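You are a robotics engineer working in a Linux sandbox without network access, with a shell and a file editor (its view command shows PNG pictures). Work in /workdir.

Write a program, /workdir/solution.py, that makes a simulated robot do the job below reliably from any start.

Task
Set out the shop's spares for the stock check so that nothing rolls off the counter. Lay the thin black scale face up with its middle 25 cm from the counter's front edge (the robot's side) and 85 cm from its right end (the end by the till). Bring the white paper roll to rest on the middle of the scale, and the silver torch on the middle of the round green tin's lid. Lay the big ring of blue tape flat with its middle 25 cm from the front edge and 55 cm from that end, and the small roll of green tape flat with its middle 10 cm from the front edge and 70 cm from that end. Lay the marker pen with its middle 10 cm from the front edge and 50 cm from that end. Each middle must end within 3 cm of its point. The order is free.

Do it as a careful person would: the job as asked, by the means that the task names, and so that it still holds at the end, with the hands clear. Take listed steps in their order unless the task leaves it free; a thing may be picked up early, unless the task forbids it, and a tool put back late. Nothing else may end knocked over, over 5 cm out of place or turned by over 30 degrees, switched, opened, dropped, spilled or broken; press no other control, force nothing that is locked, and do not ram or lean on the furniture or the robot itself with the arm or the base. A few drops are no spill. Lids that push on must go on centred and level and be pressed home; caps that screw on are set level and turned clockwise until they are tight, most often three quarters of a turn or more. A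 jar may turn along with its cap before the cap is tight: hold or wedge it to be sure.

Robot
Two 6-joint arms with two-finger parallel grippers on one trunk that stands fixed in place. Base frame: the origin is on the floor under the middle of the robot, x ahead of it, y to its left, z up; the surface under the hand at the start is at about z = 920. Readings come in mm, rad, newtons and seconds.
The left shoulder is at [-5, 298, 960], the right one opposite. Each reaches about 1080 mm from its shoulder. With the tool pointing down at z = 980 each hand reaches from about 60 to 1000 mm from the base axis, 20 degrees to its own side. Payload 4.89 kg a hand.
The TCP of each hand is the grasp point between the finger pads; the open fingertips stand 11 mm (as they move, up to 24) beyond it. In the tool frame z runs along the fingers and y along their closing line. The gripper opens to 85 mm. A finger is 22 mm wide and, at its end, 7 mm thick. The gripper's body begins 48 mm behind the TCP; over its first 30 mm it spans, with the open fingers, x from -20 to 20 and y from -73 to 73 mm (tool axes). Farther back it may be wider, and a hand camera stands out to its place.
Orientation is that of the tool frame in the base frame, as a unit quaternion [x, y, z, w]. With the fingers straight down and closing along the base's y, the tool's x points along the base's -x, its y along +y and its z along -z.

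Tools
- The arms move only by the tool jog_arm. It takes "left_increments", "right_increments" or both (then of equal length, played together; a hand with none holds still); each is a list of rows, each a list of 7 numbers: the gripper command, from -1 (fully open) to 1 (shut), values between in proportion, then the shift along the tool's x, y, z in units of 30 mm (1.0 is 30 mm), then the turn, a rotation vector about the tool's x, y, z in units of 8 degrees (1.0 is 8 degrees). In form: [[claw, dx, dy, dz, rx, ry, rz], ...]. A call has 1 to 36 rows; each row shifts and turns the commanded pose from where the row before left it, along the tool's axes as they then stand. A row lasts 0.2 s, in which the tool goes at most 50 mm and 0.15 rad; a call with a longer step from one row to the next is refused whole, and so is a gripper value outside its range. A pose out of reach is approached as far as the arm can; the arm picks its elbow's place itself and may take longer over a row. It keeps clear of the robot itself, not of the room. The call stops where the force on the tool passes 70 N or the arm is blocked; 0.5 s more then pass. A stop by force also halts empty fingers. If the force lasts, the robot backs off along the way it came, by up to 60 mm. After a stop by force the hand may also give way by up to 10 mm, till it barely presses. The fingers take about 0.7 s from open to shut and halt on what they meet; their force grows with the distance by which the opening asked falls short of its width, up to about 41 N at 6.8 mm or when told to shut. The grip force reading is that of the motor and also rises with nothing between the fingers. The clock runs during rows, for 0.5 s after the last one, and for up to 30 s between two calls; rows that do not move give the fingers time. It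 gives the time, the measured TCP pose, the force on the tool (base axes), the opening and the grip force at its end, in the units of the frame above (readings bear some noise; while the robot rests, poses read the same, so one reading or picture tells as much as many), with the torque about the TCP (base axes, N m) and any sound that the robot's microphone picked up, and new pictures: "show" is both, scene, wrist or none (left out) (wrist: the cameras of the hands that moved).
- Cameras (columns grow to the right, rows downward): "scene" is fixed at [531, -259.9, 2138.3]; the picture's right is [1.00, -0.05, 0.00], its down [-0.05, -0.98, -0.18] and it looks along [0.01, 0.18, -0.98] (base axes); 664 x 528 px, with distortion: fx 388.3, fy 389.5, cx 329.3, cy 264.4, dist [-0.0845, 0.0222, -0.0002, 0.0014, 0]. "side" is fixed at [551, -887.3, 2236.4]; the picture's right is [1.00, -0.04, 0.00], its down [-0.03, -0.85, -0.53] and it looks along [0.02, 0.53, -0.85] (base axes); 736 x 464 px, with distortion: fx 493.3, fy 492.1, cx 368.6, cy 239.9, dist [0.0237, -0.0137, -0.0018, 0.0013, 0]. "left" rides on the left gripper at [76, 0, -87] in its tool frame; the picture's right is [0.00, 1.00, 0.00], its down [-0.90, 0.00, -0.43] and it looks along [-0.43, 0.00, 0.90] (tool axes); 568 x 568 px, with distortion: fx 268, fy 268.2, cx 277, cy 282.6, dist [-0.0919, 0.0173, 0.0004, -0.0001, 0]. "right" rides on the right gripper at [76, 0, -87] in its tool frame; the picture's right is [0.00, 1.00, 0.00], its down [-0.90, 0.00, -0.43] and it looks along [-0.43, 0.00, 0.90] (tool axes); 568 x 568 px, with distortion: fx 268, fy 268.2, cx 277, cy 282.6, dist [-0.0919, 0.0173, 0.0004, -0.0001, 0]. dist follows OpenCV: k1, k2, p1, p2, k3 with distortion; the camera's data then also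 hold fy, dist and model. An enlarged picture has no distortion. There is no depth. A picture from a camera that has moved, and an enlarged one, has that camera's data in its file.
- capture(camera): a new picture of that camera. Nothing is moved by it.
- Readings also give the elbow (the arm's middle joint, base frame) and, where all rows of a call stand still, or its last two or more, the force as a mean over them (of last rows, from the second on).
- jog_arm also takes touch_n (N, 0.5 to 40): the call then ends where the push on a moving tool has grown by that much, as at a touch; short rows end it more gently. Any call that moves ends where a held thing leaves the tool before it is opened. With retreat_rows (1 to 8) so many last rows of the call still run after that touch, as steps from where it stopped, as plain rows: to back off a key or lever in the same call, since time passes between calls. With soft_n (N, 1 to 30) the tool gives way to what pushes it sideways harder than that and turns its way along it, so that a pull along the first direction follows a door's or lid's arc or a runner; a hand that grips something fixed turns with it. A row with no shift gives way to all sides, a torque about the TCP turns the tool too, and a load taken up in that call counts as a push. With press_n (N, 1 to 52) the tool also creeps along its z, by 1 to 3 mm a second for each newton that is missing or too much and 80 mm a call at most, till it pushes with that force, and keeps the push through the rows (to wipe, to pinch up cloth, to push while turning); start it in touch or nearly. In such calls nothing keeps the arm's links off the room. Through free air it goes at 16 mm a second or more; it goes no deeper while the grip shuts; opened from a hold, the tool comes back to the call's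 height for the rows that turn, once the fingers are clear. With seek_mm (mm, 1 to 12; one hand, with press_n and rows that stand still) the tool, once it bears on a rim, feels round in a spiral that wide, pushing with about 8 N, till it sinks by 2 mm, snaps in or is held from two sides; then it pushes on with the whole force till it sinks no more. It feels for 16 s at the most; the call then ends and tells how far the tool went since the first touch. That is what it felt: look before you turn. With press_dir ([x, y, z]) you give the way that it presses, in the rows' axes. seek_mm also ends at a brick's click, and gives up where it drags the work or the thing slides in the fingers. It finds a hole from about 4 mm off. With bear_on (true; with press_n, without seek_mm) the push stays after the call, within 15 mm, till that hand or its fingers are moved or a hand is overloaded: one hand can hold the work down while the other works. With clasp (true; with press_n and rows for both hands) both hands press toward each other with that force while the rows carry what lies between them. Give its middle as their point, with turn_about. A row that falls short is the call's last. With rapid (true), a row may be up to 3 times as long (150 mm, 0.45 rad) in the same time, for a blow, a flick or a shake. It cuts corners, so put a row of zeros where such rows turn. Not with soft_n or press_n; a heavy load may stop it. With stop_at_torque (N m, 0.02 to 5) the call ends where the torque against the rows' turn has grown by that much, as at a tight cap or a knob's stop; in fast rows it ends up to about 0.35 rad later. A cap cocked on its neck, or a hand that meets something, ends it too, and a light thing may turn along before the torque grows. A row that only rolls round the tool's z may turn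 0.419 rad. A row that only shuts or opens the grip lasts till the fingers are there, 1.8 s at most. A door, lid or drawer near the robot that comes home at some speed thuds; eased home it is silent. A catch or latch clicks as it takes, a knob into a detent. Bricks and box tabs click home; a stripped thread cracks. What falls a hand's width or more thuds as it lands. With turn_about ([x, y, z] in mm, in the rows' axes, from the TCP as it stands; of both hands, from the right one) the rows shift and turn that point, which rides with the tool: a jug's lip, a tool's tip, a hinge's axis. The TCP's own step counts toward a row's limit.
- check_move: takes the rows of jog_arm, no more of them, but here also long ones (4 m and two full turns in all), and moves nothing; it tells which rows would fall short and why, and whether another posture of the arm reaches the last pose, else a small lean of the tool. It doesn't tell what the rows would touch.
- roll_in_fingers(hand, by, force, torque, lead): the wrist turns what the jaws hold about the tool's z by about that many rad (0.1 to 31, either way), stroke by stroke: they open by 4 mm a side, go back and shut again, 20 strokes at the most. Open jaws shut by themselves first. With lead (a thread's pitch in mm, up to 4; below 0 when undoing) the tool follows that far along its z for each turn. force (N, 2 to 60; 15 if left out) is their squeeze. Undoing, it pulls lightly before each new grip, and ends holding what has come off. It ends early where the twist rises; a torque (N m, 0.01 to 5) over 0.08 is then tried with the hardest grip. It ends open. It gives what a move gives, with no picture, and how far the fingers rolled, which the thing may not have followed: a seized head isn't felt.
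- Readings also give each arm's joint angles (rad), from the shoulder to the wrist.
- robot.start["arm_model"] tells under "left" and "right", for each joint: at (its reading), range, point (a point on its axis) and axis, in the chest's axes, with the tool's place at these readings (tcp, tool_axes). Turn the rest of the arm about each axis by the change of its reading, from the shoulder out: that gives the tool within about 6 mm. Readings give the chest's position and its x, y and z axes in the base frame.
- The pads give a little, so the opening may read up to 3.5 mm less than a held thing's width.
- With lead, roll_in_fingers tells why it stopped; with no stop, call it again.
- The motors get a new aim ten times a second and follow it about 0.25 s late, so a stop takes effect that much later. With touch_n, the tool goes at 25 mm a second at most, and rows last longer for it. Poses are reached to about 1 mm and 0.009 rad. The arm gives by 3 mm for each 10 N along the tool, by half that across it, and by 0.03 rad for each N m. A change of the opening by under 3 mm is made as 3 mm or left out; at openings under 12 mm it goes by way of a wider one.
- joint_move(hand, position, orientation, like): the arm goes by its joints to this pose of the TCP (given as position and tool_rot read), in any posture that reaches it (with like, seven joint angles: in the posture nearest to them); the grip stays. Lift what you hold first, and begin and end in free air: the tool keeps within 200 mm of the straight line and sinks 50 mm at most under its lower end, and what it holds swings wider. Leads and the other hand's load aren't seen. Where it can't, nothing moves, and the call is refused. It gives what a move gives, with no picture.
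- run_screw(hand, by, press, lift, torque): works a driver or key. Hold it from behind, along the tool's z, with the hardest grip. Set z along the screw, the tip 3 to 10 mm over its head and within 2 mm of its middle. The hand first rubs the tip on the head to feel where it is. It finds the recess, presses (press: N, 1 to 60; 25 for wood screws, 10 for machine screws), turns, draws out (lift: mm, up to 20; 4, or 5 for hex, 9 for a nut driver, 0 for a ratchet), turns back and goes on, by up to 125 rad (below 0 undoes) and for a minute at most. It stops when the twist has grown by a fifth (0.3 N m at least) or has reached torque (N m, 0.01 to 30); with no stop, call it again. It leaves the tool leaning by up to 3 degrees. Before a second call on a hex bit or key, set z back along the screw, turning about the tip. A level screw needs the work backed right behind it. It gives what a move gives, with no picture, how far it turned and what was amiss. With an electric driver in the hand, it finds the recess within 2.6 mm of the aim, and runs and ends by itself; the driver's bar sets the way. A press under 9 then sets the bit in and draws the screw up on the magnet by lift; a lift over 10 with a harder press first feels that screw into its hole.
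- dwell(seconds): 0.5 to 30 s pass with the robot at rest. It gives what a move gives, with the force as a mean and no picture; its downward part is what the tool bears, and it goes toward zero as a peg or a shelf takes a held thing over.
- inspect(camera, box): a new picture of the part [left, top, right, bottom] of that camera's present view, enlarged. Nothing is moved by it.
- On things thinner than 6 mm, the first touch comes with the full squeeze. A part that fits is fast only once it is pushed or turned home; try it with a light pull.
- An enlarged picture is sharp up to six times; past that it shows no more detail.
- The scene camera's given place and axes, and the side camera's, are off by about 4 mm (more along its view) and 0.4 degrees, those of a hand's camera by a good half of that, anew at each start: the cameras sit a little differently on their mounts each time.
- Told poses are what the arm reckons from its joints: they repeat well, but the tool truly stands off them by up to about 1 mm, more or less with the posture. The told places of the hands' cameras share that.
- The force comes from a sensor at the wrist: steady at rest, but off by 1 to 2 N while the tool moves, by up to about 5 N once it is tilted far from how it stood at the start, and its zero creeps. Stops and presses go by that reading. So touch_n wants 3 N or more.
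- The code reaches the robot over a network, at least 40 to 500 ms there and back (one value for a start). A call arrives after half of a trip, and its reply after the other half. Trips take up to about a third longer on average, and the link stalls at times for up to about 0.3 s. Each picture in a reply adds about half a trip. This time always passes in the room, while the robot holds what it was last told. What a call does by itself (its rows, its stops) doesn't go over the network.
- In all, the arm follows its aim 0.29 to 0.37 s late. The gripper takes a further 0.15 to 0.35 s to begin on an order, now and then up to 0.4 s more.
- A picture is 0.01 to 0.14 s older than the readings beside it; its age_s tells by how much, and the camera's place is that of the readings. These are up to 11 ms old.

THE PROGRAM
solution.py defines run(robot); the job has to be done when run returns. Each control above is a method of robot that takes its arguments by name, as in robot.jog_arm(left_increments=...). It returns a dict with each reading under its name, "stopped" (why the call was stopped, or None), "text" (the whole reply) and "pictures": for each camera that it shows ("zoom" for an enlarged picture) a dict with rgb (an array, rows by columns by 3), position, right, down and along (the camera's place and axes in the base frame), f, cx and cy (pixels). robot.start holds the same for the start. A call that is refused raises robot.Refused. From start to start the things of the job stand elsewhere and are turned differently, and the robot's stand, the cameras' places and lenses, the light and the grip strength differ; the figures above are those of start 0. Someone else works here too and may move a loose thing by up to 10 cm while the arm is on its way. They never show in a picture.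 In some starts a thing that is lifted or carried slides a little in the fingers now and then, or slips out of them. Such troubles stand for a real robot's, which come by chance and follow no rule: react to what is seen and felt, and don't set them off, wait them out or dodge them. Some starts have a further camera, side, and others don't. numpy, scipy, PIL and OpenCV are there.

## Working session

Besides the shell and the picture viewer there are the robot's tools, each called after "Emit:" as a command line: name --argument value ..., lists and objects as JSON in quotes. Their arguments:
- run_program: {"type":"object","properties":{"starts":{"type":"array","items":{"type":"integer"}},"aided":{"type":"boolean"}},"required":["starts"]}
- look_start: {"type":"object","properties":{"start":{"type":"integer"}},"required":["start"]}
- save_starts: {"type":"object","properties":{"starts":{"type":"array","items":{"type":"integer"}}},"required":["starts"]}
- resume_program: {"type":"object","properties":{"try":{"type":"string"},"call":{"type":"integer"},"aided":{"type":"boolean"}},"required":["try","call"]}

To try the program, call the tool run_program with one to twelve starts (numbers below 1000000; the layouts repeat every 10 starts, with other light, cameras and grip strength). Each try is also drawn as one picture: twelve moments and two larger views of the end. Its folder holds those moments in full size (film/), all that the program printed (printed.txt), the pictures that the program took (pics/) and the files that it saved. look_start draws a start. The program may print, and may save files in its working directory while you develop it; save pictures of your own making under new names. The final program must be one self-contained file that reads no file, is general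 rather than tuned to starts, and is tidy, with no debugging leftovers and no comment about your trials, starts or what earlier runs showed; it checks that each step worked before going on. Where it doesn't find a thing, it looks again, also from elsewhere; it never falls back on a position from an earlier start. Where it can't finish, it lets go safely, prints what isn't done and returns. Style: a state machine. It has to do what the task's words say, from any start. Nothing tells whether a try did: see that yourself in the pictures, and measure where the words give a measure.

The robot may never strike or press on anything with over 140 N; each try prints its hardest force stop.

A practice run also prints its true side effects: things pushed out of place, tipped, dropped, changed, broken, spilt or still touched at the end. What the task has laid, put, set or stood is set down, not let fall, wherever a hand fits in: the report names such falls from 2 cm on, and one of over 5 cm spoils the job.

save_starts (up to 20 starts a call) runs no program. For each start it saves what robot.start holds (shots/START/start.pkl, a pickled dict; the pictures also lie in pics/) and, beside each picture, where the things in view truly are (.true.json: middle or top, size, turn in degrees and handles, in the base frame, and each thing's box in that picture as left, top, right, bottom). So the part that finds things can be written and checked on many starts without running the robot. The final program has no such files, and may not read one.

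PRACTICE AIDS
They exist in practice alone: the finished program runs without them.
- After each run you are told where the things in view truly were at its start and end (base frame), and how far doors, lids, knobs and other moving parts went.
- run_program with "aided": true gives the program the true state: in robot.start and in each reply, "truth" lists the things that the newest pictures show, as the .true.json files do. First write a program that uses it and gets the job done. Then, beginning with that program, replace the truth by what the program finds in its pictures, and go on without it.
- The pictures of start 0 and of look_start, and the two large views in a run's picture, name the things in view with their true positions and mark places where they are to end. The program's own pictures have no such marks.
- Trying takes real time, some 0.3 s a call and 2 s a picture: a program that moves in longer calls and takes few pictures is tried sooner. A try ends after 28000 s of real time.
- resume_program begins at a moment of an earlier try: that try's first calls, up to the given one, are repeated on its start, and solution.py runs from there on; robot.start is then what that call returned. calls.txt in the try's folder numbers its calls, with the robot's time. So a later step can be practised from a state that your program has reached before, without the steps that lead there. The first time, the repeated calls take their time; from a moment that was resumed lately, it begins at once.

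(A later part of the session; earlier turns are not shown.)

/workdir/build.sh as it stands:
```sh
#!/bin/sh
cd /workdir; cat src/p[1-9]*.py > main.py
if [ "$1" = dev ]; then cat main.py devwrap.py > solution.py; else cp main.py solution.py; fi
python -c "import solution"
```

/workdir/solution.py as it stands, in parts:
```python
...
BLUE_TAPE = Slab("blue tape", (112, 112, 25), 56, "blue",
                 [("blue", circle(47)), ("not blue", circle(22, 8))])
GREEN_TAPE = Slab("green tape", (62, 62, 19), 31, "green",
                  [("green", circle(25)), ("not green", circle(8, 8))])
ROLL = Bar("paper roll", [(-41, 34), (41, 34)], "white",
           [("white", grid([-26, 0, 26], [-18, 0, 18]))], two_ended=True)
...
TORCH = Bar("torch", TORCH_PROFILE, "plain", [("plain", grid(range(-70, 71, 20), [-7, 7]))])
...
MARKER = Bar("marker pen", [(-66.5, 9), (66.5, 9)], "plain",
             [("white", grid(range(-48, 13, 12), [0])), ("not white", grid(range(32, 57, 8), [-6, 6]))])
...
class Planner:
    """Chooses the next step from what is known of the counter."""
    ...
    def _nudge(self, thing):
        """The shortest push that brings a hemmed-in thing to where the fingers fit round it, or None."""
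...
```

```bash
cd /workdir; cat src/p7_body.py src/p8_job.py; cat devwrap.py
```

```text
# ---------------------------------------------------------------- moving and looking

class Setback(Exception):
    """A step didn't go as planned."""


class Body:
    """The robot's arms and cameras."""
    CAMERAS = ("scene", "left", "right")

    def __init__(self, robot):
        self.robot = robot
        self.arms = self.left, self.right = [Arm(name, robot.start) for name in ("left", "right")]

    def _jog(self, arm, poses, **guard):
        """Go through the poses, one to a row; returns why it stopped on the way, or None."""
        claw = 1 - 2 * arm.opening / OPEN
        for first in range(0, len(poses), 35):
            part = [arm.pose, *poses[first:first + 35]]
            rows = [[claw, *(a.axes.T @ (b.at - a.at) / 30),
                     *(Rotation.from_matrix(a.axes.T @ b.axes).as_rotvec(degrees=True) / 8)]
                    for a, b in zip(part, part[1:] + part[-1:])]
            reply = self.robot.jog_arm(**{arm.name + "_increments": np.array(rows).tolist()}, **guard)
            for each in self.arms:
                each.read(reply)
            if reply["stopped"]:
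                return reply["stopped"]
            if np.linalg.norm(arm.pose.at - part[-1].at) > 8:
                raise Setback(f"the {arm.name} arm fell short of its aim")
        return None

    def follow(self, arm, poses, **guard):
        stopped = self._jog(arm, poses, **guard)
        if stopped:
            raise Setback(stopped)

    def move(self, arm, pose, pace=20.0):
        """Go straight to the pose, pace mm to a row."""
        self.follow(arm, arm.steps(arm.pose, pose, pace, 0.1))

    def feel(self, arm, pose, force, pace=5.0):
        """Go straight toward the pose, but only until that force is met; returns whether it was."""
        return self._jog(arm, arm.steps(arm.pose, pose, pace, 0.05), touch_n=force) is not None

    def set_fingers(self, arm, opening):
        arm.opening = min(opening, OPEN)
        self._jog(arm, [arm.pose] * 2)

    def look(self, cameras, corner, load=None):
        """New views from these cameras; load is a held thing's box, which hides what is behind it."""
        views = []
        for camera in cameras:
            picture = self.robot.capture(camera=camera)["pictures"][camera]
            boxes = [load] if load else []
            for arm in self.arms:
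                own = arm.boxes(arm.pose, arm.width)
                boxes.append(own.pick(np.arange(len(own.middles)) != CAMERA) if camera == arm.name else own)
            views.append(View(picture, Boxes.join(*boxes), any(camera == arm.name for arm in self.arms), corner))
        return views


# ---------------------------------------------------------------- the job

class State(Enum):
    FIND_COUNTER = auto()
    SURVEY = auto()
    SEARCH = auto()
    CHOOSE = auto()
    APPROACH = auto()
    PUSH = auto()
    GRASP = auto()
    CARRY = auto()
    SET_DOWN = auto()
    RECOVER = auto()
    FINISH = auto()


class Job:
    """The state machine: each state is the method of that name, which returns the next state."""
    ORDER = (TORCH, SCALE, ROLL, GREEN_TAPE, BLUE_TAPE, MARKER)
    MOST_STEPS = {thing: 14 if thing is SCALE else 8 for thing in ORDER}
    MOST_SETBACKS, MOST_ALARMS = 30, 3
    FIRST_LOOK = np.array([480.0, -790.0, 0.0])     # ahead and to the right: the corner is sought from there
    OVERVIEW = tool_axes(0.0, 0.26)

    def __init__(self, robot):
        self.robot, self.body = robot, Body(robot)
        self.counter = Counter(self.FIRST_LOOK)
        self.planner = Planner(self.counter, self.body.arms)
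        self.steps, self.alarms, self.setbacks = Tally(), Tally(), 0
        self.step = self.origin = self.overview = None

    def run(self):
        state = State.FIND_COUNTER
        while state is not State.FINISH:
            try:
                state = getattr(self, state.name.lower())()
            except (Setback, self.robot.Refused) as trouble:
                print(f"{state.name}: {trouble}")
                self.setbacks += 1
                state = State.RECOVER if self.setbacks < self.MOST_SETBACKS else State.FINISH
        self.finish()

    # ---- finding things

    def find_counter(self):
        """Find the front edge and the right end from above, then measure the corner from close by."""
        body, counter = self.body, self.counter
        for shift in ((0, 0), (-100, -150), (100, -250)):
            self.stand_over(*shift)
            views = body.look(("left", "right"), counter.corner)
            corner = find_corner(views)
            if corner is None:
                continue
            self.travel(body.right, Pose(at_height(out_of_frame([90, 170], corner), TOP + 300), tool_axes(0.0)))
            corner = find_corner(views[:1] + body.look(["right"], corner))
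            if corner is not None:
                counter.corner = corner
                return State.SURVEY
        print("The counter's edges were not found.")
        return State.FINISH

    def survey(self):
        """Find every thing from above, and map what else stands on the counter."""
        counter = self.counter
        self.stand_over(0, 0)
        self.overview = self.body.look(Body.CAMERAS, counter.corner)
        for thing in THINGS:
            if not counter.locate(thing, self.overview):
                counter.sightings.pop(thing, None)
        counter.map_clutter(self.overview)
        return State.SEARCH if counter.missing() else State.CHOOSE

    def search(self):
        """Look from other places for what the survey didn't find."""
        counter = self.counter
        for shift, doubt in (((130, 170), 0.0), ((130, -170), 0.0), ((-30, 0), 0.12)):
            if counter.missing():
                self.stand_over(*shift, height=390)
                views = self.body.look(("left", "right"), counter.corner)
                for thing in counter.missing():
                    counter.locate(thing, views, doubt=doubt)
        self.stand_over(0, 0)
        counter.map_clutter(self.overview)
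        return State.CHOOSE

    def choose(self):
        self.counter.settled = set(filter(self.counter.placed, self.ORDER))
        movable = [thing for thing in self.ORDER if self.steps[thing] < self.MOST_STEPS[thing]]
        self.step = self.planner.next_step([thing for thing in movable if thing not in self.counter.settled])
        if self.step is None or self.step.thing not in movable:
            return State.FINISH
        self.steps[self.step.thing] += 1
        return State.APPROACH

    # ---- handling things

    def approach(self):
        """Come down to the thing in two stages, and measure it anew at each."""
        thing, arm, opening, hold, _, way = self.step
        counter = self.counter
        self.body.set_fingers(arm, opening)
        self.hover(thing, counter.sightings[thing].lay(hold).axes)
        self.measure(thing, self.watch())
        if counter.placed(thing) and thing not in counter.settled:
            return State.SURVEY
        above = hold.backed(ABOVE) if way is None else hold.shifted(ABOVE * UP - STANDOFF * way)
        self.travel(arm, counter.sightings[thing].lay(above))
        self.measure(thing, self.watch())
        return State.GRASP if way is None else State.PUSH

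    def push(self):
        """Lower the fingers behind the thing by touch, slide it ahead of them, and look at it."""
        thing, arm, _, hold, target, way = self.step
        body, counter, start = self.body, self.counter, self.counter.sightings[thing]
        ahead = turn(start.spot[2] * UP) @ way
        length = (target.spot - start.spot) @ ahead
        behind = start.lay(hold).shifted(-STANDOFF * ahead)
        body.move(arm, behind.shifted((thing.height + 7) * UP), pace=15.0)
        self.watch()
        if body.feel(arm, behind, 4.0):
            raise Setback(f"the fingers met something behind the {thing.name}")
        blocked = body.feel(arm, behind.shifted((STANDOFF + length) * ahead), 20.0)
        pushed = max((arm.pose.at - behind.at) @ ahead - STANDOFF, 0.0)
        counter.sightings[thing] = Sighting(start.spot + pushed * ahead)
        body.move(arm, arm.pose.shifted(-8 * ahead), pace=4.0)
        if blocked:
            raise Setback(f"the {thing.name} was hard to push")
        body.move(arm, arm.within_reach(arm.pose.shifted(ABOVE * UP)))
        self.hover(thing, behind.axes)
        self.measure(thing, body.look([arm.name], counter.corner))
        return State.SURVEY

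    def grasp(self):
        """Lower the fingers round the thing by touch, shut them, and check what they hold by its width."""
        thing, arm, _, hold, *_ = self.step
        body, self.origin = self.body, self.counter.sightings[thing]
        pose = self.origin.lay(hold)
        body.move(arm, pose.backed(min(thing.height + 12, ABOVE - 5)), pace=15.0)
        if body.feel(arm, pose, 4.0):
            raise Setback(f"the fingers met something on their way down to the {thing.name}")
        self.watch()
        body.set_fingers(arm, 0.0)
        if not self.holding():
            raise Setback(f"the fingers shut to {arm.width:.0f} mm, which is not the {thing.name}")
        return State.CARRY

    def carry(self):
        """Carry the thing low to just above its target; if that is on a stand, see that it is still there."""
        thing, arm, _, hold, target, _ = self.step
        counter, load, going_back = self.counter, self.load(), target is self.origin
        poses = route(arm, target.lay(hold), self.planner.obstacles(arm, [thing]), load)
        self.body.follow(arm, poses, **({"touch_n": 10.0} if going_back else {}))
        if not self.holding():
            raise Setback(f"the {thing.name} slipped out of the fingers")
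        if target.stand is None or going_back:
            return State.SET_DOWN
        views = self.body.look(Body.CAMERAS, counter.corner, load.carried(arm.pose))
        if not counter.locate(target.stand, views, counter.NEAR_BY):
            self.check_unmoved(target.stand, views)
        if target.stand in POINTS and counter.miss(target.stand) > 2 * counter.ON_POINT:
            raise Setback(f"the {target.stand.name} is off its point")
        middle = counter.sightings[target.stand].spot
        self.step = self.step._replace(target=target._replace(spot=at_height(middle, target.spot[2])))
        return State.CARRY if distance(middle, target.spot) > 15 else State.SET_DOWN

    def set_down(self):
        """Lower the thing until it is felt to rest, let go, and look at it."""
        thing, arm, _, hold, target, _ = self.step
        body, pose = self.body, target.lay(hold)
        body.move(arm, pose.shifted(min(arm.pose.at[2] - pose.at[2], CLEARANCE) * UP), pace=8.0)
        landed = body.feel(arm, pose.shifted(-12 * UP), 3.0, pace=1.5)
        if arm.pose.at[2] > pose.at[2] + 6:     # it has slid or tipped in the fingers: seat it flat
            landed = body.feel(arm, pose.shifted(-12 * UP), 6.0, pace=1.5)
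        if not self.holding():
            raise Setback(f"the {thing.name} slipped out of the fingers")
        if not landed:
            raise Setback(f"the {thing.name} met nothing to rest on")
        self.counter.sightings[thing] = target
        self.let_go()
        self.hover(thing, pose.axes)
        self.measure(thing, body.look([arm.name], self.counter.corner))
        return State.SURVEY

    def recover(self):
        """Take a thing that is still held back to where it was, or else get the hand clear."""
        if self.holding() and self.step.target is not self.origin:
            self.step = self.step._replace(target=self.origin)
            return State.CARRY
        self.clear_hand()
        return State.SURVEY if self.overview else State.FIND_COUNTER

    def finish(self):
        try:
            self.clear_hand()
        except (Setback, self.robot.Refused) as trouble:
            print(f"The hand may not be clear: {trouble}")
        undone = [thing for thing in self.ORDER if not self.counter.placed(thing)]
        for thing in undone:
            reason = "is not on its point" if thing in self.counter.sightings else "was not found"
            print(f"Not done: the {thing.name} {reason}.")
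        if not undone:
            print("Done: all six things were seen on their points.")

    # ---- getting about

    def travel(self, arm, pose):
        pose = arm.within_reach(pose)
        if np.linalg.norm(arm.pose.at - pose.at) > 5:
            self.body.follow(arm, route(arm, pose, self.counter.pillars()))

    def stand_over(self, deeper, along, height=460.0):
        """Bring both hands high over the counter, from where their cameras see all of it."""
        for arm, length in zip(self.body.arms, (1150, 420)):
            at = at_height(self.counter.point(100 + deeper, length + along), TOP + height)
            self.travel(arm, Pose(at, self.OVERVIEW))

    def hover(self, thing, axes):
        """Bring the working hand over the thing, from where its camera sees all of it."""
        arm, sighting = self.step.arm, self.counter.sightings[thing]
        pose = Pose(at_height(sighting.spot, sighting.base + thing.height), axes).backed(100 + 0.6 * thing.radius)
        pose = arm.within_reach(pose)
        self.travel(arm, pose.shifted(arm.boxes(pose, OPEN).rise(self.counter.pillars(), 30.0) * UP))

    # ---- looking from close by

    def watch(self):
        """Look round with every camera, and give up the step if anything has been moved."""
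        views = self.body.look(Body.CAMERAS, self.counter.corner)
        for thing, sighting in self.counter.sightings.items():
            if sighting.stand is None or thing is self.step.thing:
                self.check_unmoved(thing, views)
        return views

    def check_unmoved(self, thing, views):
        """Surveys that keep finding the thing are believed in the end over such a half-hidden view."""
        if self.alarms[thing] < self.MOST_ALARMS and self.counter.moved(thing, views):
            self.alarms[thing] += 1
            raise Setback(f"the {thing.name} is not where it was")

    def measure(self, thing, views):
        """Note where these close views show the thing, and what it lies on."""
        for each in filter(None, (self.counter.sightings[thing].stand, thing)):
            self.counter.locate(each, views, self.counter.NEAR_BY)

    # ---- holding and letting go

    def holding(self):
        step = self.step
        return step is not None and step.arm.opening == 0 and abs(step.arm.width - GRIPS[step.thing].width) < 6

    def load(self):
        """The box of the held thing in the tool frame."""
        thing, hold = self.step.thing, self.step.hold
        middle = (thing.height / 2 * UP - hold.at) @ hold.axes
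        return Boxes(middle[None], hold.axes.T[None], thing.size[None] / 2)

    def let_go(self):
        """Ease the grip first, so that a round thing comes to rest between the fingers."""
        arm = self.step.arm
        self.body.set_fingers(arm, arm.width + 5)
        self.body.set_fingers(arm, max(self.step.opening, arm.width))
        self.body.move(arm, arm.within_reach(arm.pose.backed(ABOVE)), pace=12.0)

    def clear_hand(self):
        """Set down by touch what the fingers still hold, and lift the hand straight up."""
        if self.step is None:
            return
        arm = self.step.arm
        if arm.opening == 0 and arm.width > 5:
            if self.holding():
                self.body.feel(arm, Pose(at_height(arm.pose.at, TOP), arm.pose.axes), 3.0, pace=2.0)
            self.let_go()
        if arm.pose.at[2] < TOP + 180:
            self.body.move(arm, arm.within_reach(Pose(at_height(arm.pose.at, TOP + 200), arm.pose.axes)))
        self.step = None


def run(robot):
    Job(robot).run()


# ======== development wrapper ========
import pickle as _pk, time as _tm, traceback as _tb
_NAMES={TIN:'tin of butter cookies',SCALE:'kitchen scale',BLUE_TAPE:'masking tape',GREEN_TAPE:'insulating tape',ROLL:'till roll',TORCH:'torch',MARKER:'marker pen'}
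_run=run
_MODEL={'left': {'at': [0.48695, -0.10664, 0.0, 1.35979, 1.25315, 1.57027, 0.48764], 'range': [[-2.96706, 2.96706], [-1.65806, 1.95477], [0.0, 0.0], [0.03491, 2.86234], [-1.15192, 4.76475], [-2.96706, 2.96706], [-3.05433, 3.05433]], 'point': [[60.0, 420.0, 0.0], [-4.6, 298.0, 0.0], [-4.6, 298.0, 0.0], [16.8, 435.0, 422.6], [345.9, 260.7, 545.0], [286.5, 148.5, 545.0], [374.8, 101.7, 444.9]], 'axis': [[0.0, 0.0, -1.0], [0.4679, 0.8838, 0.0], [0.0, 0.0, 0.0], [0.4679, 0.8838, 0.0], [-0.4679, -0.8838, 0.0], [0.8838, -0.4679, -0.0002], [0.0003, 0.0003, 1.0]], 'slides': [False, False, False, False, False, False, False], 'tcp': [374.8, 101.6, 302.9], 'tool_axes': [[-1.0, -0.0008, 0.0003], [-0.0008, 1.0, -0.0003], [-0.0003, -0.0003, -1.0]]}, 'right': {'at': [-0.03927, -0.1494, 0.0, 1.38789, 1.23866, 1.5708, -0.0391], 'range': [[-2.96706, 2.96706], [-1.65806, 1.95477], [0.0, 0.0], [0.03491, 2.86234], [-1.15192, 4.76475], [-2.96706, 2.96706], [-3.05433, 3.05433]], 'point': [[60.0, -420.0, 0.0], [65.4, -282.1, 0.0], [65.4, -282.1, 0.0], [-3.0, -410.5, 420.3], [367.3, -425.1, 548.2], [372.3, -298.2, 548.2], [472.2, -302.1, 448.2]], 'axis': [[0.0, 0.0, 1.0], [0.0393, 0.9992, 0.0], [0.0, 0.0, 0.0], [0.0393, 0.9992, 0.0], [-0.0393, -0.9992, 0.0], [-0.9992, 0.0393, -0.0003], [0.0003, 0.0, -1.0]], 'slides': [False, False, False, False, False, False, False], 'tcp': [472.3, -302.1, 306.2], 'tool_axes': [[-1.0, 0.0002, -0.0003], [0.0002, 1.0, 0.0], [0.0003, 0.0, -1.0]]}}
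def run(robot):
    log=open('log.txt','w'); T={}; looks=[]; st={'t':0,'n':0,'state':''}
    def L(*a): print(*a,file=log,flush=True)
    def truth(o):
        for t in o.get('truth') or []:
            n=t['name']; old=T.get(n); T[n]=t
            if n in _NAMES.values() and old and (np.linalg.norm(np.subtract(old['centre'],t['centre']))>1.8 or abs(old['yaw']-t['yaw'])>2 or abs(old['tilt']-t['tilt'])>1):
                L('        ~',n,old['centre'],'->',t['centre'],'yaw',t['yaw'],'tilt',t['tilt'])
    class P:
        Refused=robot.Refused; start={'arm_model':_MODEL,'chest position':[0,0,960.],**robot.start}
        def jog_arm(s,**k):
            o=robot.jog_arm(**k); st['n']+=1; h='left' if 'left_increments' in k else 'right'; st['t']=o['t']
            L(f"    #{st['n']} t={o['t']} {h} rows={len(k[h+'_increments'])} touch={k.get('touch_n')} at={o[h+'_position']} w={o[h+'_width']} F={o[h+'_ft_force']}",(o['stopped'] or '')[:95],*[l for l in o['text'].split('\n') if 'sound' in l or 'short' in l or 'thud' in l])
            truth(o); return o
        def capture(s,**k):
            o=robot.capture(**k); st['n']+=1; truth(o); p=dict(o['pictures'][k['camera']]); p['rgb']=cv2.imencode('.png',p['rgb'])[1]
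            st['pics'][k['camera']]=p; return o
    truth(robot.start)
    look0=Body.look; loc0=Counter.locate
    def look(s,cameras,corner,load=None):
        st['pics']={}; v=look0(s,cameras,corner,load)
        looks.append(dict(n=st['n'],state=st['state'],pics=st['pics'],corner=corner,load=load and tuple(load),arms={a.name:(tuple(a.pose),a.width) for a in s.arms},truth=dict(T),
            known={k.name:(x.spot,x.stand and x.stand.name) for k,x in job.counter.sightings.items()},thing=job.step and job.step.thing.name))
        L(f"    #{st['n']} look {len(looks)-1}",list(cameras)); return v
    def loc(s,thing,views,*a,**k):
        t=_tm.process_time(); r=loc0(s,thing,views,*a,**k); x=s.sightings.get(thing); tr=T.get(_NAMES[thing])
        L(f"      {thing.name}:",x and f"{np.round(x.spot,2).tolist()} on {x.stand and x.stand.name} score {x.score:.2f} close {x.close}",x and tr and f"err {np.round(x.spot[:2]-tr['centre'][:2],1).tolist()}",f"{_tm.process_time()-t:.1f}s"); return r
    mv0=Counter.moved; f0=Counter._find
    def fnd(s,*a): st['f']=f0(s,*a); return st['f']
    def mv(s,thing,views):
        r=mv0(s,thing,views); x=st['f']; o=s.sightings[thing]; tr=T.get(_NAMES[thing])
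        d=x and distance(o.spot,x.spot)+thing.radius*abs(wrap(o.spot[2]-x.spot[2]))
        if r or x is None or x.score<0.7 or d>15: L(f"      watch {thing.name}: {r}",x and f"score {x.score:.2f} d {d:.0f}",'shares',[round(float(v.share(thing,o)),2) for v in views],tr and f"truly {distance(o.spot,tr['centre']):.0f}")
        return r
    Counter.moved=mv; Counter._find=fnd
    Body.look=look; Counter.locate=loc
    for s_ in State:
        def mk(f,name):
            def g(self):
                st['state']=name; L(name, self.step.thing.name if self.step and name not in('SURVEY','CHOOSE') else '')
                try: r=f(self)
                except Exception as e: L('  !!',repr(e)); raise
                if name=='FIND_COUNTER': L('  corner',self.counter.corner,'true',T.get('packing counter',{}).get('top'))
                if name=='CHOOSE' and self.step: x=self.step; L('  step',x.thing.name,x.arm.name,np.round(x.target.spot,2),x.way,'lean %.2f'%math.acos(min(1,-x.hold.axes[2,2])))
                return r
            return g
        setattr(Job,s_.name.lower(),mk(getattr(Job,s_.name.lower()),s_.name))
    job=Job(P())
    try: job.run()
    except Exception: L(_tb.format_exc()); print(_tb.format_exc()[-600:])
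    print('steps',{k.name:v for k,v in job.steps.items()},'t',st['t'])
    _pk.dump(looks,open('looks.pkl','wb'))
```

```bash
cd /workdir; ./build.sh dev; cat t7.py; cat t19.py; cat chk.py; cat summ.py
```

```text
# dry run of the planner with perfect execution
from t1 import *
import sys
np.set_printoptions(precision=2,suppress=True,linewidth=200)
store=pickle.load(open('my/store.pkl','rb'))
BY={t.name:t for t in M.THINGS}
def dry(c,S,cl,verbose=True,routes=True):
    C=M.Counter(c); C.clutter=cl
    for n,sp in S.items(): C.sightings[BY[n]]=M.Sighting(sp)
    def park():
        for a,l in zip(arms,(1150,420)): a.pose=a.within_reach(M.Pose(M.at_height(C.point(100,l),1380.),M.Job.OVERVIEW)); a.width=85
    P=M.Planner(C,arms); n=0
    for n in range(16):
        park(); t=time.time()
        st=P.next_step([th for th in M.Job.ORDER if not C.placed(th)])
        if st is None: break
        dt=time.time()-t
        a=st.arm; s0=C.sightings[st.thing]; p0=s0.lay(st.hold); p1=st.target.lay(st.hold)
        op=85 if st.thing is M.SCALE else M.GRIPS[st.thing].opening
        g=[a.boxes(p,op).gap(P.obstacles(a,(st.thing,s.stand)),40) for p,s in((p0,s0),(p1,st.target))]
        extra=''
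        if st.way is None and routes:
            a.pose=p0; a.width=M.GRIPS[st.thing].width; J=M.Job.__new__(M.Job); J.step=st; t=time.time()
            R=M.route(a,p1,P.obstacles(a,[st.thing]),J.load())
            extra=f'rows {len(R)} maxrise {max(p.at[2] for p in R)-p0.at[2]:.0f} {time.time()-t:.1f}s'
        if verbose: print(f'   {st.thing.name:11s}{a.name:6s} to {M.into_frame(st.target.spot,c).round()} way {st.way} lean {math.acos(-p0.axes[2,2]):.2f} tw {a.twist(p0):.2f} {a.twist(p1):.2f} st {a.stretch(p0):.2f} {a.stretch(p1):.2f} gap {g[0]:.0f} {g[1]:.0f} z {p0.at[2]:.0f} {dt:.1f}s',extra)
        C.sightings[st.thing]=st.target
    return n,[th.name for th in M.Job.ORDER if not C.placed(th)]
if __name__=='__main__':
    for s,(c,S,cl) in store.items():
        print(s); print('  ',dry(c,S,cl))
# planner stress: one shove or one drop per trial, perfect execution otherwise
from t1 import *
import sys,collections
from multiprocessing import Pool
store=pickle.load(open('my/store.pkl','rb')); BY={t.name:t for t in M.THINGS}
def free(C,th,spot,gap,stand=None):
    l=M.into_frame(M.footprint(th,spot),C.corner)
    return l[:,0].min()>0 and l[:,1].min()>0 and th.margin(C.pillars((th,stand)),spot).min()>gap
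def trial(seed):
    r=np.random.default_rng(seed); k=sorted(store)[seed%10]; c,S,cl=store[k]; C=M.Counter(c); C.clutter=cl
    for n,sp in S.items(): C.sightings[BY[n]]=M.Sighting(sp)
    P=M.Planner(C,arms); kind='shove' if seed//10%2 else 'drop'; victim=M.THINGS[r.integers(7)] if kind=='shove' else list(M.GRIPS)[r.integers(5)]
    if len(sys.argv)>3: victim=[M.TORCH,M.ROLL,M.MARKER][r.integers(3)]
    done=False; hist=[]
    for n in range(22):
        for a,l in zip(arms,(1150,420)): a.pose=a.within_reach(M.Pose(M.at_height(C.point(100,l),1380.),M.Job.OVERVIEW)); a.width=85
        C.settled=set(filter(C.placed,M.Job.ORDER)); st=P.next_step([th for th in M.Job.ORDER if th not in C.settled])
        if st is None: break
        s0=C.sightings[st.thing]
        if not done and (st.thing is victim or victim is M.TIN):
            done=True; v0=C.sightings[victim]
            if kind=='shove':
                for _ in range(50):
                    sp=v0.spot+r.uniform(60,100)*M.heading(r.uniform(0,6.3))+[0,0,r.uniform(-.35,.35)*(len(victim.yaws)>1)]
                    if free(C,victim,sp,3): C.sightings[victim]=M.Sighting(sp); break
            else:
                a=st.arm; a.pose=s0.lay(st.hold); a.width=M.GRIPS[st.thing].width; J=M.Job.__new__(M.Job); J.step=st
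                R=M.route(a,st.target.lay(st.hold),P.obstacles(a,[st.thing]),J.load())
                for _ in range(50):
                    p=R[r.integers(len(R))]; ax=p.axes@st.hold.axes.T; o=p.at-ax@st.hold.at; sp=np.array([o[0],o[1],math.atan2(ax[1,0],ax[0,0])])
                    if free(C,victim,sp,0): break
                else: sp=v0.spot
                if isinstance(victim,M.Bar):
                    d=r.normal(0,40)
                    for q in range(int(abs(d)/2)):
                        nx=sp+2*np.sign(d)*M.heading(sp[2]+math.pi/2)
                        if free(C,victim,nx,0): sp=nx
                C.sightings[victim]=M.Sighting(sp)
            hist.append('*'); continue
        C.sightings[st.thing]=st.target; hist.append(st.thing.name[:2]+('>' if st.way is not None else ''))
    left=[th.name for th in M.Job.ORDER if not C.placed(th)]
    info=''
    if left:
        th=BY[left[0]]; sp=C.sightings[th].spot; g={o.name:th.margin(C.pillars_of(o),sp).min() for o in C.sightings if o is not th}; g['clutter']=th.margin(cl,sp).min(); o=min(g,key=g.get)
        info=f'{left} at {M.into_frame(sp,c).round()} yaw {sp[2]:.1f} near {o} {g[o]:.0f} {" ".join(hist)}'
    return seed,kind,victim.name,info,' '.join(hist)
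if __name__=='__main__':
    seeds=eval(sys.argv[1]); R=[]
    with Pool(2) as p:
        for o in p.imap_unordered(trial,seeds):
            R.append(o)
            if o[3] or sys.argv[2]=='v': print(*o[:3],o[3] or 'ok '+o[4],flush=True)
    print(len(R),'trials',sum(bool(o[3]) for o in R),'failed')
# final errors of a run, from the dev log's last truth
import sys,glob,pickle,numpy as np
for d in sorted(glob.glob(f'runs/{sys.argv[1]}_*')):
    T=pickle.load(open(d+'/looks.pkl','rb'))[-1]['truth']; c=np.array(T['packing counter']['top'][:2])-[410,765]; P=lambda n:np.array(T[n]['centre'][:2])
    G={'kitchen scale':c+[250,850],'masking tape':c+[250,550],'insulating tape':c+[100,700],'marker pen':c+[100,500],'till roll':P('kitchen scale'),'torch':P('tin of butter cookies')}
    print(d[5:],[int(round(np.linalg.norm(P(n)-g))) for n,g in G.items()])
import sys,glob,re
for d in sorted(glob.glob(f'runs/{sys.argv[1]}_*')):
    L=open(d+'/log.txt').read().split('\n'); print(d)
    state=''
    for i,l in enumerate(L):
        if re.match('[A-Z]',l): state=l.strip()
        if '!!' in l or 'Error' in l or ': None' in l or 'thud' in l or 'sound' in l: print('   ',i,state,'|',l.strip()[:170])
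        if '~' in l and not state.startswith(('CARRY','SET_DOWN','PUSH')):
            a,b=[eval(x) for x in re.findall(r'\[.*?\]',l)]
            if sum((x-y)**2 for x,y in zip(a,b))>100: print('   ',i,state,'|',l.strip(),'| after',re.sub('touch.*at=','',L[i-1].strip())[:60])
```

```bash
cd /workdir; time python t7.py 2>&1 | grep -v "^   [a-z]" | paste - - ; time python t19.py 'range(160)' q bars
```

```text
20	   (7, [])
21	   (7, [])
22	   (7, [])
23	   (7, [])
24	   (7, [])
25	   (7, [])
26	   (7, [])
27	   (7, [])
28	   (7, [])
29	   (7, [])
59 shove paper roll ['paper roll'] at [475. 636.] yaw 0.6 near blue tape 140 to sc> sc> * gr bl ma
160 trials 1 failed
real	0m58.922s
user	0m58.192s
sys	0m0.119s

real	7m44.442s
user	15m2.574s
sys	0m0.235s
```

```bash
cd /workdir; cat > devhack.py <<'EOF'

# ======== hack: force nudges first ========
_ns=Planner.next_step; _todo=[TORCH,MARKER,ROLL,GREEN_TAPE,BLUE_TAPE]
def _next(s,wanted):
    while _todo:
        th=_todo.pop(0)
        st=th in s.counter.sightings and s._nudge(th)
        if st: return st
    return _ns(s,wanted)
Planner.next_step=_next
EOF
./build.sh dev; cat devhack.py >> solution.py; python -c "import solution"
```

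```text
(no output)
```

Emit:
run_program --starts '[63,64,65,66]' --aided true

```text
start 63: the program ran to its end; ended at 486 s after 266 calls; force stops 0; side effects: none; picture: runs/013_start63/film.png
truly, at the start (base frame, mm): kitchen scale middle [704.0, 193.0, 929.0], turned -90.0 degrees; packing counter top [890.0, -25.0, 920.0], turned -90.0 degrees; till roll middle [838.0, -181.0, 953.0], turned 108.0 degrees; torch middle [543.0, 171.0, 942.0], turned -90.0 degrees; tin of butter cookies middle [751.0, 620.0, 959.0], turned 89.0 degrees; masking tape middle [693.0, -304.0, 932.0], turned 32.0 degrees; insulating tape middle [570.0, -199.0, 929.0], turned 85.0 degrees; marker pen middle [515.0, -462.0, 929.0], turned -90.0 degrees; kitchen scale tare button middle [618.0, 138.0, 939.0], slid to -0.0 (shut 0.0, open 2.0); cleaning drawer middle [592.0, -470.0, 828.0], slid to 0.0 (shut 0.0, open 250.0)
truly, at the end (base frame, mm): kitchen scale middle [730.0, 65.0, 929.0], turned -90.0 degrees; packing counter top [890.0, -25.0, 920.0], turned -90.0 degrees; till roll middle [733.0, 63.0, 971.0], turned 108.0 degrees; torch middle [750.0, 623.0, 1020.0], turned -90.0 degrees; tin of butter cookies middle [751.0, 620.0, 959.0], turned 89.0 degrees; masking tape middle [730.0, -237.0, 932.0], turned 34.0 degrees; insulating tape middle [580.0, -87.0, 929.0], turned 76.0 degrees; marker pen middle [579.0, -288.0, 929.0], turned -91.0 degrees
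truly, parts that move: kitchen scale tare button slides from 0 (shut) to 2 (open) mm: -0 at the start, -0 to -0 on the way, -0 at the end; cleaning drawer slides from 0 (shut) to 250 (open) mm: 0 at the start, 0 to 0 on the way, 0 at the end; stapler arm turns from 0 (shut) to 9 (open) degrees: -0 at the start, -0 to -0 on the way, -0 at the end; stationery drawer slides from 0 (shut) to 250 (open) mm: 0 at the start, 0 to 0 on the way, 0 at the end; spares drawer slides from 0 (shut) to 250 (open) mm: 0 at the start, 0 to 0 on the way, 0 at the end
Done: all six things were seen on their points.
steps {'paper roll': 2, 'green tape': 2, 'blue tape': 2, 'torch': 1, 'scale': 2, 'marker pen': 1} t 483.5

start 64: the program ran to its end; ended at 450 s after 304 calls; force stops 0; side effects: none; picture: runs/013_start64/film.png
truly, at the start (base frame, mm): kitchen scale middle [806.0, 46.0, 929.0], turned -90.0 degrees; packing counter top [890.0, -75.0, 920.0], turned -90.0 degrees; till roll middle [756.0, -261.0, 953.0], turned 134.0 degrees; torch middle [606.0, 345.0, 942.0], turned -90.0 degrees; tin of butter cookies middle [776.0, 386.0, 959.0], turned 63.0 degrees; masking tape middle [696.0, -430.0, 932.0], turned -95.0 degrees; insulating tape middle [573.0, -293.0, 929.0], turned -70.0 degrees; marker pen middle [781.0, -579.0, 929.0], turned -90.0 degrees; kitchen scale tare button middle [720.0, -9.0, 939.0], slid to -0.0 (shut 0.0, open 2.0); spares drawer middle [592.0, 390.0, 828.0], slid to 0.0 (shut 0.0, open 250.0); stationery drawer middle [592.0, -65.0, 828.0], slid to 0.0 (shut 0.0, open 250.0)
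truly, at the end (base frame, mm): kitchen scale middle [739.0, 10.0, 929.0], turned -90.0 degrees; packing counter top [890.0, -75.0, 920.0], turned -90.0 degrees; till roll middle [738.0, 9.0, 971.0], turned 134.0 degrees; torch middle [777.0, 389.0, 1020.0], turned -75.0 degrees; tin of butter cookies middle [776.0, 386.0, 959.0], turned 63.0 degrees; masking tape middle [733.0, -292.0, 932.0], turned -95.0 degrees; insulating tape middle [584.0, -140.0, 929.0], turned -75.0 degrees; marker pen middle [582.0, -342.0, 929.0], turned -91.0 degrees
truly, parts that move: kitchen scale tare button slides from 0 (shut) to 2 (open) mm: -0 at the start, -0 to -0 on the way, -0 at the end; spares drawer slides from 0 (shut) to 250 (open) mm: 0 at the start, 0 to 0 on the way, 0 at the end; stationery drawer slides from 0 (shut) to 250 (open) mm: 0 at the start, 0 to 0 on the way, 0 at the end; cleaning drawer slides from 0 (shut) to 250 (open) mm: 0 at the start, 0 to 0 on the way, 0 at the end; stapler arm turns from 0 (shut) to 9 (open) degrees: -0 at the start, -0 to -0 on the way, -0 at the end
PUSH: the fingers met something behind the paper roll
PUSH: the marker pen is not where it was
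Done: all six things were seen on their points.
steps {'torch': 2, 'marker pen': 2, 'paper roll': 2, 'green tape': 2, 'blue tape': 2, 'scale': 2} t 449.0

start 65: the program ran to its end; ended at 445 s after 304 calls; force stops 0; side effects: none; picture: runs/013_start65/film.png
truly, at the start (base frame, mm): kitchen scale middle [630.0, 52.0, 929.0], turned -90.0 degrees; packing counter top [890.0, 25.0, 920.0], turned -90.0 degrees; till roll middle [833.0, -115.0, 953.0], turned -92.0 degrees; torch middle [670.0, 416.0, 942.0], turned -90.0 degrees; tin of butter cookies middle [851.0, 546.0, 959.0], turned 70.0 degrees; masking tape middle [688.0, -444.0, 932.0], turned -125.0 degrees; insulating tape middle [574.0, -193.0, 929.0], turned -162.0 degrees; marker pen middle [577.0, -412.0, 929.0], turned -90.0 degrees; kitchen scale tare button middle [544.0, -3.0, 939.0], slid to -0.0 (shut 0.0, open 2.0); stationery drawer middle [592.0, 35.0, 828.0], slid to 0.0 (shut 0.0, open 250.0); cleaning drawer middle [592.0, -420.0, 828.0], slid to 0.0 (shut 0.0, open 250.0)
truly, at the end (base frame, mm): kitchen scale middle [731.0, 110.0, 929.0], turned -90.0 degrees; packing counter top [890.0, 25.0, 920.0], turned -90.0 degrees; till roll middle [733.0, 111.0, 971.0], turned -92.0 degrees; torch middle [852.0, 548.0, 1020.0], turned -149.0 degrees; tin of butter cookies middle [851.0, 546.0, 959.0], turned 70.0 degrees; masking tape middle [732.0, -188.0, 932.0], turned -134.0 degrees; insulating tape middle [582.0, -38.0, 929.0], turned -164.0 degrees; marker pen middle [580.0, -238.0, 929.0], turned -91.0 degrees
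truly, parts that move: kitchen scale tare button slides from 0 (shut) to 2 (open) mm: -0 at the start, -0 to -0 on the way, -0 at the end; stationery drawer slides from 0 (shut) to 250 (open) mm: 0 at the start, 0 to 0 on the way, 0 at the end; cleaning drawer slides from 0 (shut) to 250 (open) mm: 0 at the start, 0 to 0 on the way, 0 at the end; spares drawer slides from 0 (shut) to 250 (open) mm: 0 at the start, 0 to 0 on the way, 0 at the end; stapler arm turns from 0 (shut) to 9 (open) degrees: -0 at the start, -0 to -0 on the way, -0 at the end
APPROACH: the torch is not where it was
Done: all six things were seen on their points.
steps {'torch': 2, 'marker pen': 2, 'paper roll': 2, 'green tape': 2, 'blue tape': 2, 'scale': 2} t 444.3

start 66: the program ran to its end; ended at 455 s after 268 calls; force stops 0; side effects: none; picture: runs/013_start66/film.png
truly, at the start (base frame, mm): kitchen scale middle [643.0, -235.0, 929.0], turned -90.0 degrees; packing counter top [890.0, -75.0, 920.0], turned -90.0 degrees; till roll middle [830.0, -241.0, 953.0], turned -8.0 degrees; torch middle [548.0, 249.0, 942.0], turned -90.0 degrees; tin of butter cookies middle [762.0, 310.0, 959.0], turned 162.0 degrees; masking tape middle [671.0, -546.0, 932.0], turned 92.0 degrees; insulating tape middle [549.0, -375.0, 929.0], turned -13.0 degrees; marker pen middle [773.0, -488.0, 929.0], turned -90.0 degrees; kitchen scale tare button middle [557.0, -290.0, 939.0], slid to -0.0 (shut 0.0, open 2.0)
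truly, at the end (base frame, mm): kitchen scale middle [730.0, 10.0, 929.0], turned -90.0 degrees; packing counter top [890.0, -75.0, 920.0], turned -90.0 degrees; till roll middle [730.0, 9.0, 971.0], turned 22.0 degrees; torch middle [766.0, 311.0, 1020.0], turned -90.0 degrees; tin of butter cookies middle [762.0, 310.0, 959.0], turned 162.0 degrees; masking tape middle [731.0, -289.0, 932.0], turned 96.0 degrees; insulating tape middle [579.0, -141.0, 929.0], turned -8.0 degrees; marker pen middle [580.0, -340.0, 929.0], turned -90.0 degrees
truly, parts that move: kitchen scale tare button slides from 0 (shut) to 2 (open) mm: -0 at the start, -0 to -0 on the way, -0 at the end; cleaning drawer slides from 0 (shut) to 250 (open) mm: 0 at the start, 0 to 0 on the way, 0 at the end; stationery drawer slides from 0 (shut) to 250 (open) mm: 0 at the start, 0 to 0 on the way, 0 at the end; spares drawer slides from 0 (shut) to 250 (open) mm: 0 at the start, 0 to 0 on the way, 0 at the end; stapler arm turns from 0 (shut) to 9 (open) degrees: -0 at the start, -0 to -0 on the way, -0 at the end
Done: all six things were seen on their points.
steps {'marker pen': 2, 'green tape': 2, 'blue tape': 2, 'torch': 1, 'scale': 2, 'paper roll': 1} t 453.4
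```

```bash
cd /workdir; python chk.py 013; python summ.py 013; grep -n -A14 "^PUSH" runs/013_start64/log.txt | cut -c1-200 | head -120
```

```text
013_start63 [5, 3, 3, 2, 4, 3]
013_start64 [9, 4, 4, 3, 1, 3]
013_start65 [1, 3, 3, 2, 2, 2]
013_start66 [0, 1, 1, 0, 1, 4]
runs/013_start63
runs/013_start64
    95 PUSH paper roll | !! Setback('the fingers met something behind the paper roll')
    153 PUSH blue tape | !! Setback('the marker pen is not where it was')
runs/013_start65
    26 APPROACH torch | ~ torch [670.0, 416.0, 942.0] -> [725.0, 430.0, 942.0] yaw -89.0 tilt 0 | after #17 t=39.1 left rows=7 [670.3, 313.1, 1018.3] w=0.0 F=[0.4, 
    29 APPROACH torch | !! Setback('the torch is not where it was')
runs/013_start66
29:PUSH torch
30-    #21 t=42.0 left rows=3 touch=None at=[612.4, 234.4, 996.9] w=0.0 F=[0.1, 0.1, 0.4] 
31-    #24 look 5 ['scene', 'left', 'right']
32-    #25 t=46.4 left rows=11 touch=4.0 at=[612.5, 235.4, 949.4] w=0.0 F=[0.0, 0.2, 0.4] 
33-    #26 t=49.8 left rows=13 touch=20.0 at=[610.7, 293.7, 948.8] w=0.0 F=[0.1, -1.7, 2.3] 
34-        ~ torch [606.0, 345.0, 942.0] -> [604.0, 390.0, 943.0] yaw -90.0 tilt 1
35-    #27 t=51.2 left rows=3 touch=None at=[611.2, 286.0, 947.4] w=0.0 F=[-0.2, -0.1, 0.3] 
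36-    #28 t=53.0 left rows=5 touch=None at=[610.6, 286.0, 1018.1] w=0.0 F=[0.7, 0.5, 0.2] 
37-    #29 t=55.3 left rows=7 touch=None at=[608.8, 383.4, 1112.0] w=0.0 F=[0.5, 0.0, 0.0] 
38-    #30 look 6 ['left']
39-      torch: [606.97, 387.96, 4.74] on None score 1.06 close True err [3.0, -2.0] 0.0s
40-SURVEY 
41-    #31 t=58.5 left rows=10 touch=None at=[585.9, 309.4, 1380.3] w=0.0 F=[0.4, 0.2, -0.8] 
42-    #34 look 7 ['scene', 'left', 'right']
43-      tin: [777.23, 384.05, 0.0] on None score 1.11 close False err [1.2, -2.0] 0.0s
--
60:PUSH marker pen
61-    #44 t=73.1 right rows=5 touch=None at=[782.1, -491.8, 973.5] w=0.0 F=[0.7, 0.4, 0.9] 
62-    #47 look 10 ['scene', 'left', 'right']
63-    #48 t=76.6 right rows=7 touch=4.0 at=[781.9, -492.6, 948.3] w=0.0 F=[1.0, 0.3, 0.3] 
64-    #49 t=79.8 right rows=12 touch=20.0 at=[781.5, -546.6, 948.0] w=0.0 F=[0.9, 1.1, 0.4] 
65-        ~ marker pen [781.0, -579.0, 929.0] -> [780.0, -627.0, 929.0] yaw -90.0 tilt 0
66-    #50 t=81.4 right rows=4 touch=None at=[782.0, -538.7, 948.5] w=0.0 F=[0.4, -0.8, 0.4] 
67-    #51 t=83.2 right rows=5 touch=None at=[781.7, -538.8, 1018.3] w=0.0 F=[0.8, -0.3, 0.3] 
68-    #52 t=85.3 right rows=6 touch=None at=[781.8, -621.7, 1077.5] w=0.0 F=[0.8, -0.3, 0.3] 
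69-    #53 look 11 ['right']
70-      marker pen: [780.3, -628.56, 4.7] on None score 1.11 close True err [0.3, -1.6] 0.0s
71-SURVEY 
72-    #54 t=89.3 right rows=14 touch=None at=[582.3, -419.7, 1379.7] w=0.0 F=[0.8, -0.7, 0.3] 
73-    #57 look 12 ['scene', 'left', 'right']
74-      tin: [777.25, 384.29, 0.0] on None score 1.12 close False err [1.2, -1.7] 0.0s
--
92:PUSH paper roll
93-    #67 t=102.6 right rows=2 touch=None at=[701.2, -205.2, 1022.9] w=0.0 F=[1.2, 0.3, 0.1] 
94-    #70 look 15 ['scene', 'left', 'right']
95-    #71 t=108.2 right rows=16 touch=4.0 at=[699.7, -203.8, 949.3] w=0.0 F=[1.1, 0.5, -0.3] stopped in row 16 (right hand): the force on the tool changed by as much as was asked; the comm
96-  !! Setback('the fingers met something behind the paper roll')
97-RECOVER paper roll
98-    #72 t=111.0 right rows=10 touch=None at=[699.4, -203.8, 1120.6] w=0.0 F=[0.7, 0.0, 0.6] 
99-SURVEY 
100-    #73 t=114.3 right rows=12 touch=None at=[582.6, -420.7, 1380.1] w=0.0 F=[0.1, -0.4, 0.3] 
101-    #76 look 16 ['scene', 'left', 'right']
102-      tin: [777.23, 384.16, 0.0] on None score 1.12 close False err [1.2, -1.8] 0.0s
103-      scale: [809.59, 46.26, 0.0] on None score 0.90 close False err [3.6, 0.3] 2.0s
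104-      blue tape: [695.25, -432.64, 0.0] on None score 1.12 close False err [-0.7, -2.6] 0.0s
105-      green tape: [572.86, -295.35, 0.0] on None score 1.12 close False err [-0.1, -2.4] 0.0s
106-      paper roll: [757.5, -263.31, 2.35] on None score 1.10 close True err [1.5, -1.3] 0.0s
--
119:PUSH green tape
120-    #86 t=129.9 right rows=4 touch=None at=[572.4, -242.9, 974.1] w=0.0 F=[0.7, 0.4, 0.3] 
121-    #89 look 19 ['scene', 'left', 'right']
122-    #90 t=133.6 right rows=7 touch=4.0 at=[572.5, -242.9, 948.6] w=0.0 F=[0.3, 0.1, 0.7] 
123-    #91 t=137.0 right rows=12 touch=20.0 at=[572.1, -297.1, 948.3] w=0.0 F=[1.4, 0.2, -0.3] 
124-        ~ insulating tape [573.0, -293.0, 929.0] -> [571.0, -340.0, 929.0] yaw -77.0 tilt 0
125-    #92 t=138.4 right rows=3 touch=None at=[572.5, -288.6, 948.4] w=0.0 F=[1.3, 1.0, 0.0] 
126-    #93 t=140.2 right rows=5 touch=None at=[572.3, -288.7, 1018.4] w=0.0 F=[0.7, 0.7, -0.2] 
127-    #94 t=142.1 right rows=5 touch=None at=[572.5, -336.4, 1057.7] w=0.0 F=[1.1, 0.2, 0.2] 
128-    #95 look 20 ['right']
129-      green tape: [570.56, -342.28, 0.0] on None score 1.12 close True err [-0.4, -2.3] 0.0s
130-SURVEY 
131-    #96 t=145.7 right rows=12 touch=None at=[580.1, -419.9, 1380.0] w=0.0 F=[0.5, -0.7, 0.1] 
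132-    #99 look 21 ['scene', 'left', 'right']
133-      tin: [777.31, 384.15, 0.0] on None score 1.12 close False err [1.3, -1.8] 0.0s
--
150:PUSH blue tape
151-    #109 t=158.9 right rows=4 touch=None at=[696.1, -510.5, 980.1] w=0.0 F=[1.1, 0.6, 0.3] 
152-    #112 look 24 ['scene', 'left', 'right']
153-      watch marker pen: True score 0.73 d 210 shares [0.26, 0.0, 0.66] truly 2
154-  !! Setback('the marker pen is not where it was')
155-RECOVER blue tape
156-    #113 t=162.8 right rows=8 touch=None at=[696.0, -510.7, 1120.6] w=0.0 F=[0.7, 0.5, -0.3] 
157-SURVEY 
158-    #114 t=165.9 right rows=11 touch=None at=[581.6, -420.7, 1379.6] w=0.0 F=[0.7, -0.9, -0.8] 
159-    #117 look 25 ['scene', 'left', 'right']
160-      tin: [777.18, 384.18, 0.0] on None score 1.12 close False err [1.2, -1.8] 0.0s
161-      scale: [809.93, 46.31, -0.01] on None score 0.89 close False err [3.9, 0.3] 2.5s
162-      blue tape: [696.25, -433.08, 0.0] on None score 1.12 close True err [0.3, -3.1] 0.0s
163-      green tape: [570.56, -342.28, 0.0] on None score 1.12 close True err [-0.4, -2.3] 0.0s
164-      paper roll: [757.5, -263.31, 2.35] on None score 1.10 close True err [1.5, -1.3] 0.0s
--
220:PUSH scale
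221-    #157 t=234.3 left rows=4 touch=None at=[947.1, 44.5, 964.0] w=85.3 F=[0.5, -0.1, -0.5] 
222-    #160 look 34 ['scene', 'left', 'right']
223-    #161 t=237.9 left rows=7 touch=4.0 at=[944.6, 45.1, 938.4] w=85.3 F=[0.8, -0.1, -0.4] 
224-    #162 t=242.6 left rows=19 touch=20.0 at=[858.4, 46.0, 942.2] w=85.3 F=[7.0, 0.2, 5.0] 
225-        ~ kitchen scale [806.0, 46.0, 929.0] -> [738.0, 46.0, 929.0] yaw -90.0 tilt 0
226-    #163 t=244.2 left rows=4 touch=None at=[864.6, 45.3, 937.9] w=85.3 F=[0.5, 0.0, -0.1] 
227-    #164 t=246.0 left rows=5 touch=None at=[864.9, 45.1, 1008.9] w=85.3 F=[0.7, 0.1, -0.5] 
228-    #165 t=248.6 left rows=9 touch=None at=[666.8, 46.4, 1102.1] w=85.3 F=[0.7, 0.4, -0.4] 
229-    #166 look 35 ['left']
230-      scale: [738.46, 45.56, 0.0] on None score 0.85 close True err [0.5, -0.4] 0.3s
231-SURVEY 
232-    #167 t=252.8 left rows=13 touch=None at=[587.9, 309.9, 1379.5] w=85.3 F=[0.8, -0.2, -0.4] 
233-    #170 look 36 ['scene', 'left', 'right']
234-      tin: [777.24, 388.44, 0.0] on None score 0.99 close True err [1.2, 2.4] 0.0s
--
251:PUSH scale
252-    #180 t=266.6 left rows=5 touch=None at=[736.8, 156.3, 960.3] w=85.3 F=[0.8, 0.3, 0.2] 
253-    #183 look 39 ['scene', 'left', 'right']
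254-    #184 t=270.3 left rows=7 touch=4.0 at=[735.6, 155.6, 934.8] w=85.3 F=[0.6, 0.1, 0.4] 
255-    #185 t=273.5 left rows=12 touch=20.0 at=[737.1, 105.9, 935.0] w=85.3 F=[0.8, 3.6, 1.8] 
256-        ~ kitchen scale [738.0, 46.0, 929.0] -> [739.0, 10.0, 929.0] yaw -90.0 tilt 0
257-    #186 t=274.9 left rows=3 touch=None at=[737.2, 112.5, 934.7] w=85.3 F=[0.5, -0.3, 0.2] 
258-    #187 t=276.7 left rows=5 touch=None at=[736.9, 112.9, 1005.1] w=85.3 F=[0.3, 0.1, -0.6] 
259-    #188 t=278.9 left rows=7 touch=None at=[734.8, 10.2, 1116.2] w=85.3 F=[0.5, 0.1, 0.1] 
260-    #189 look 40 ['left']
261-      scale: [736.65, 10.1, -0.01] on None score 0.95 close True err [-2.4, 0.1] 0.0s
262-SURVEY 
263-    #190 t=283.4 left rows=16 touch=None at=[587.6, 308.1, 1381.1] w=85.3 F=[0.6, 0.2, -0.5] 
264-    #193 look 41 ['scene', 'left', 'right']
265-      tin: [777.24, 388.44, 0.0] on None score 0.99 close True err [1.2, 2.4] 0.0s
```

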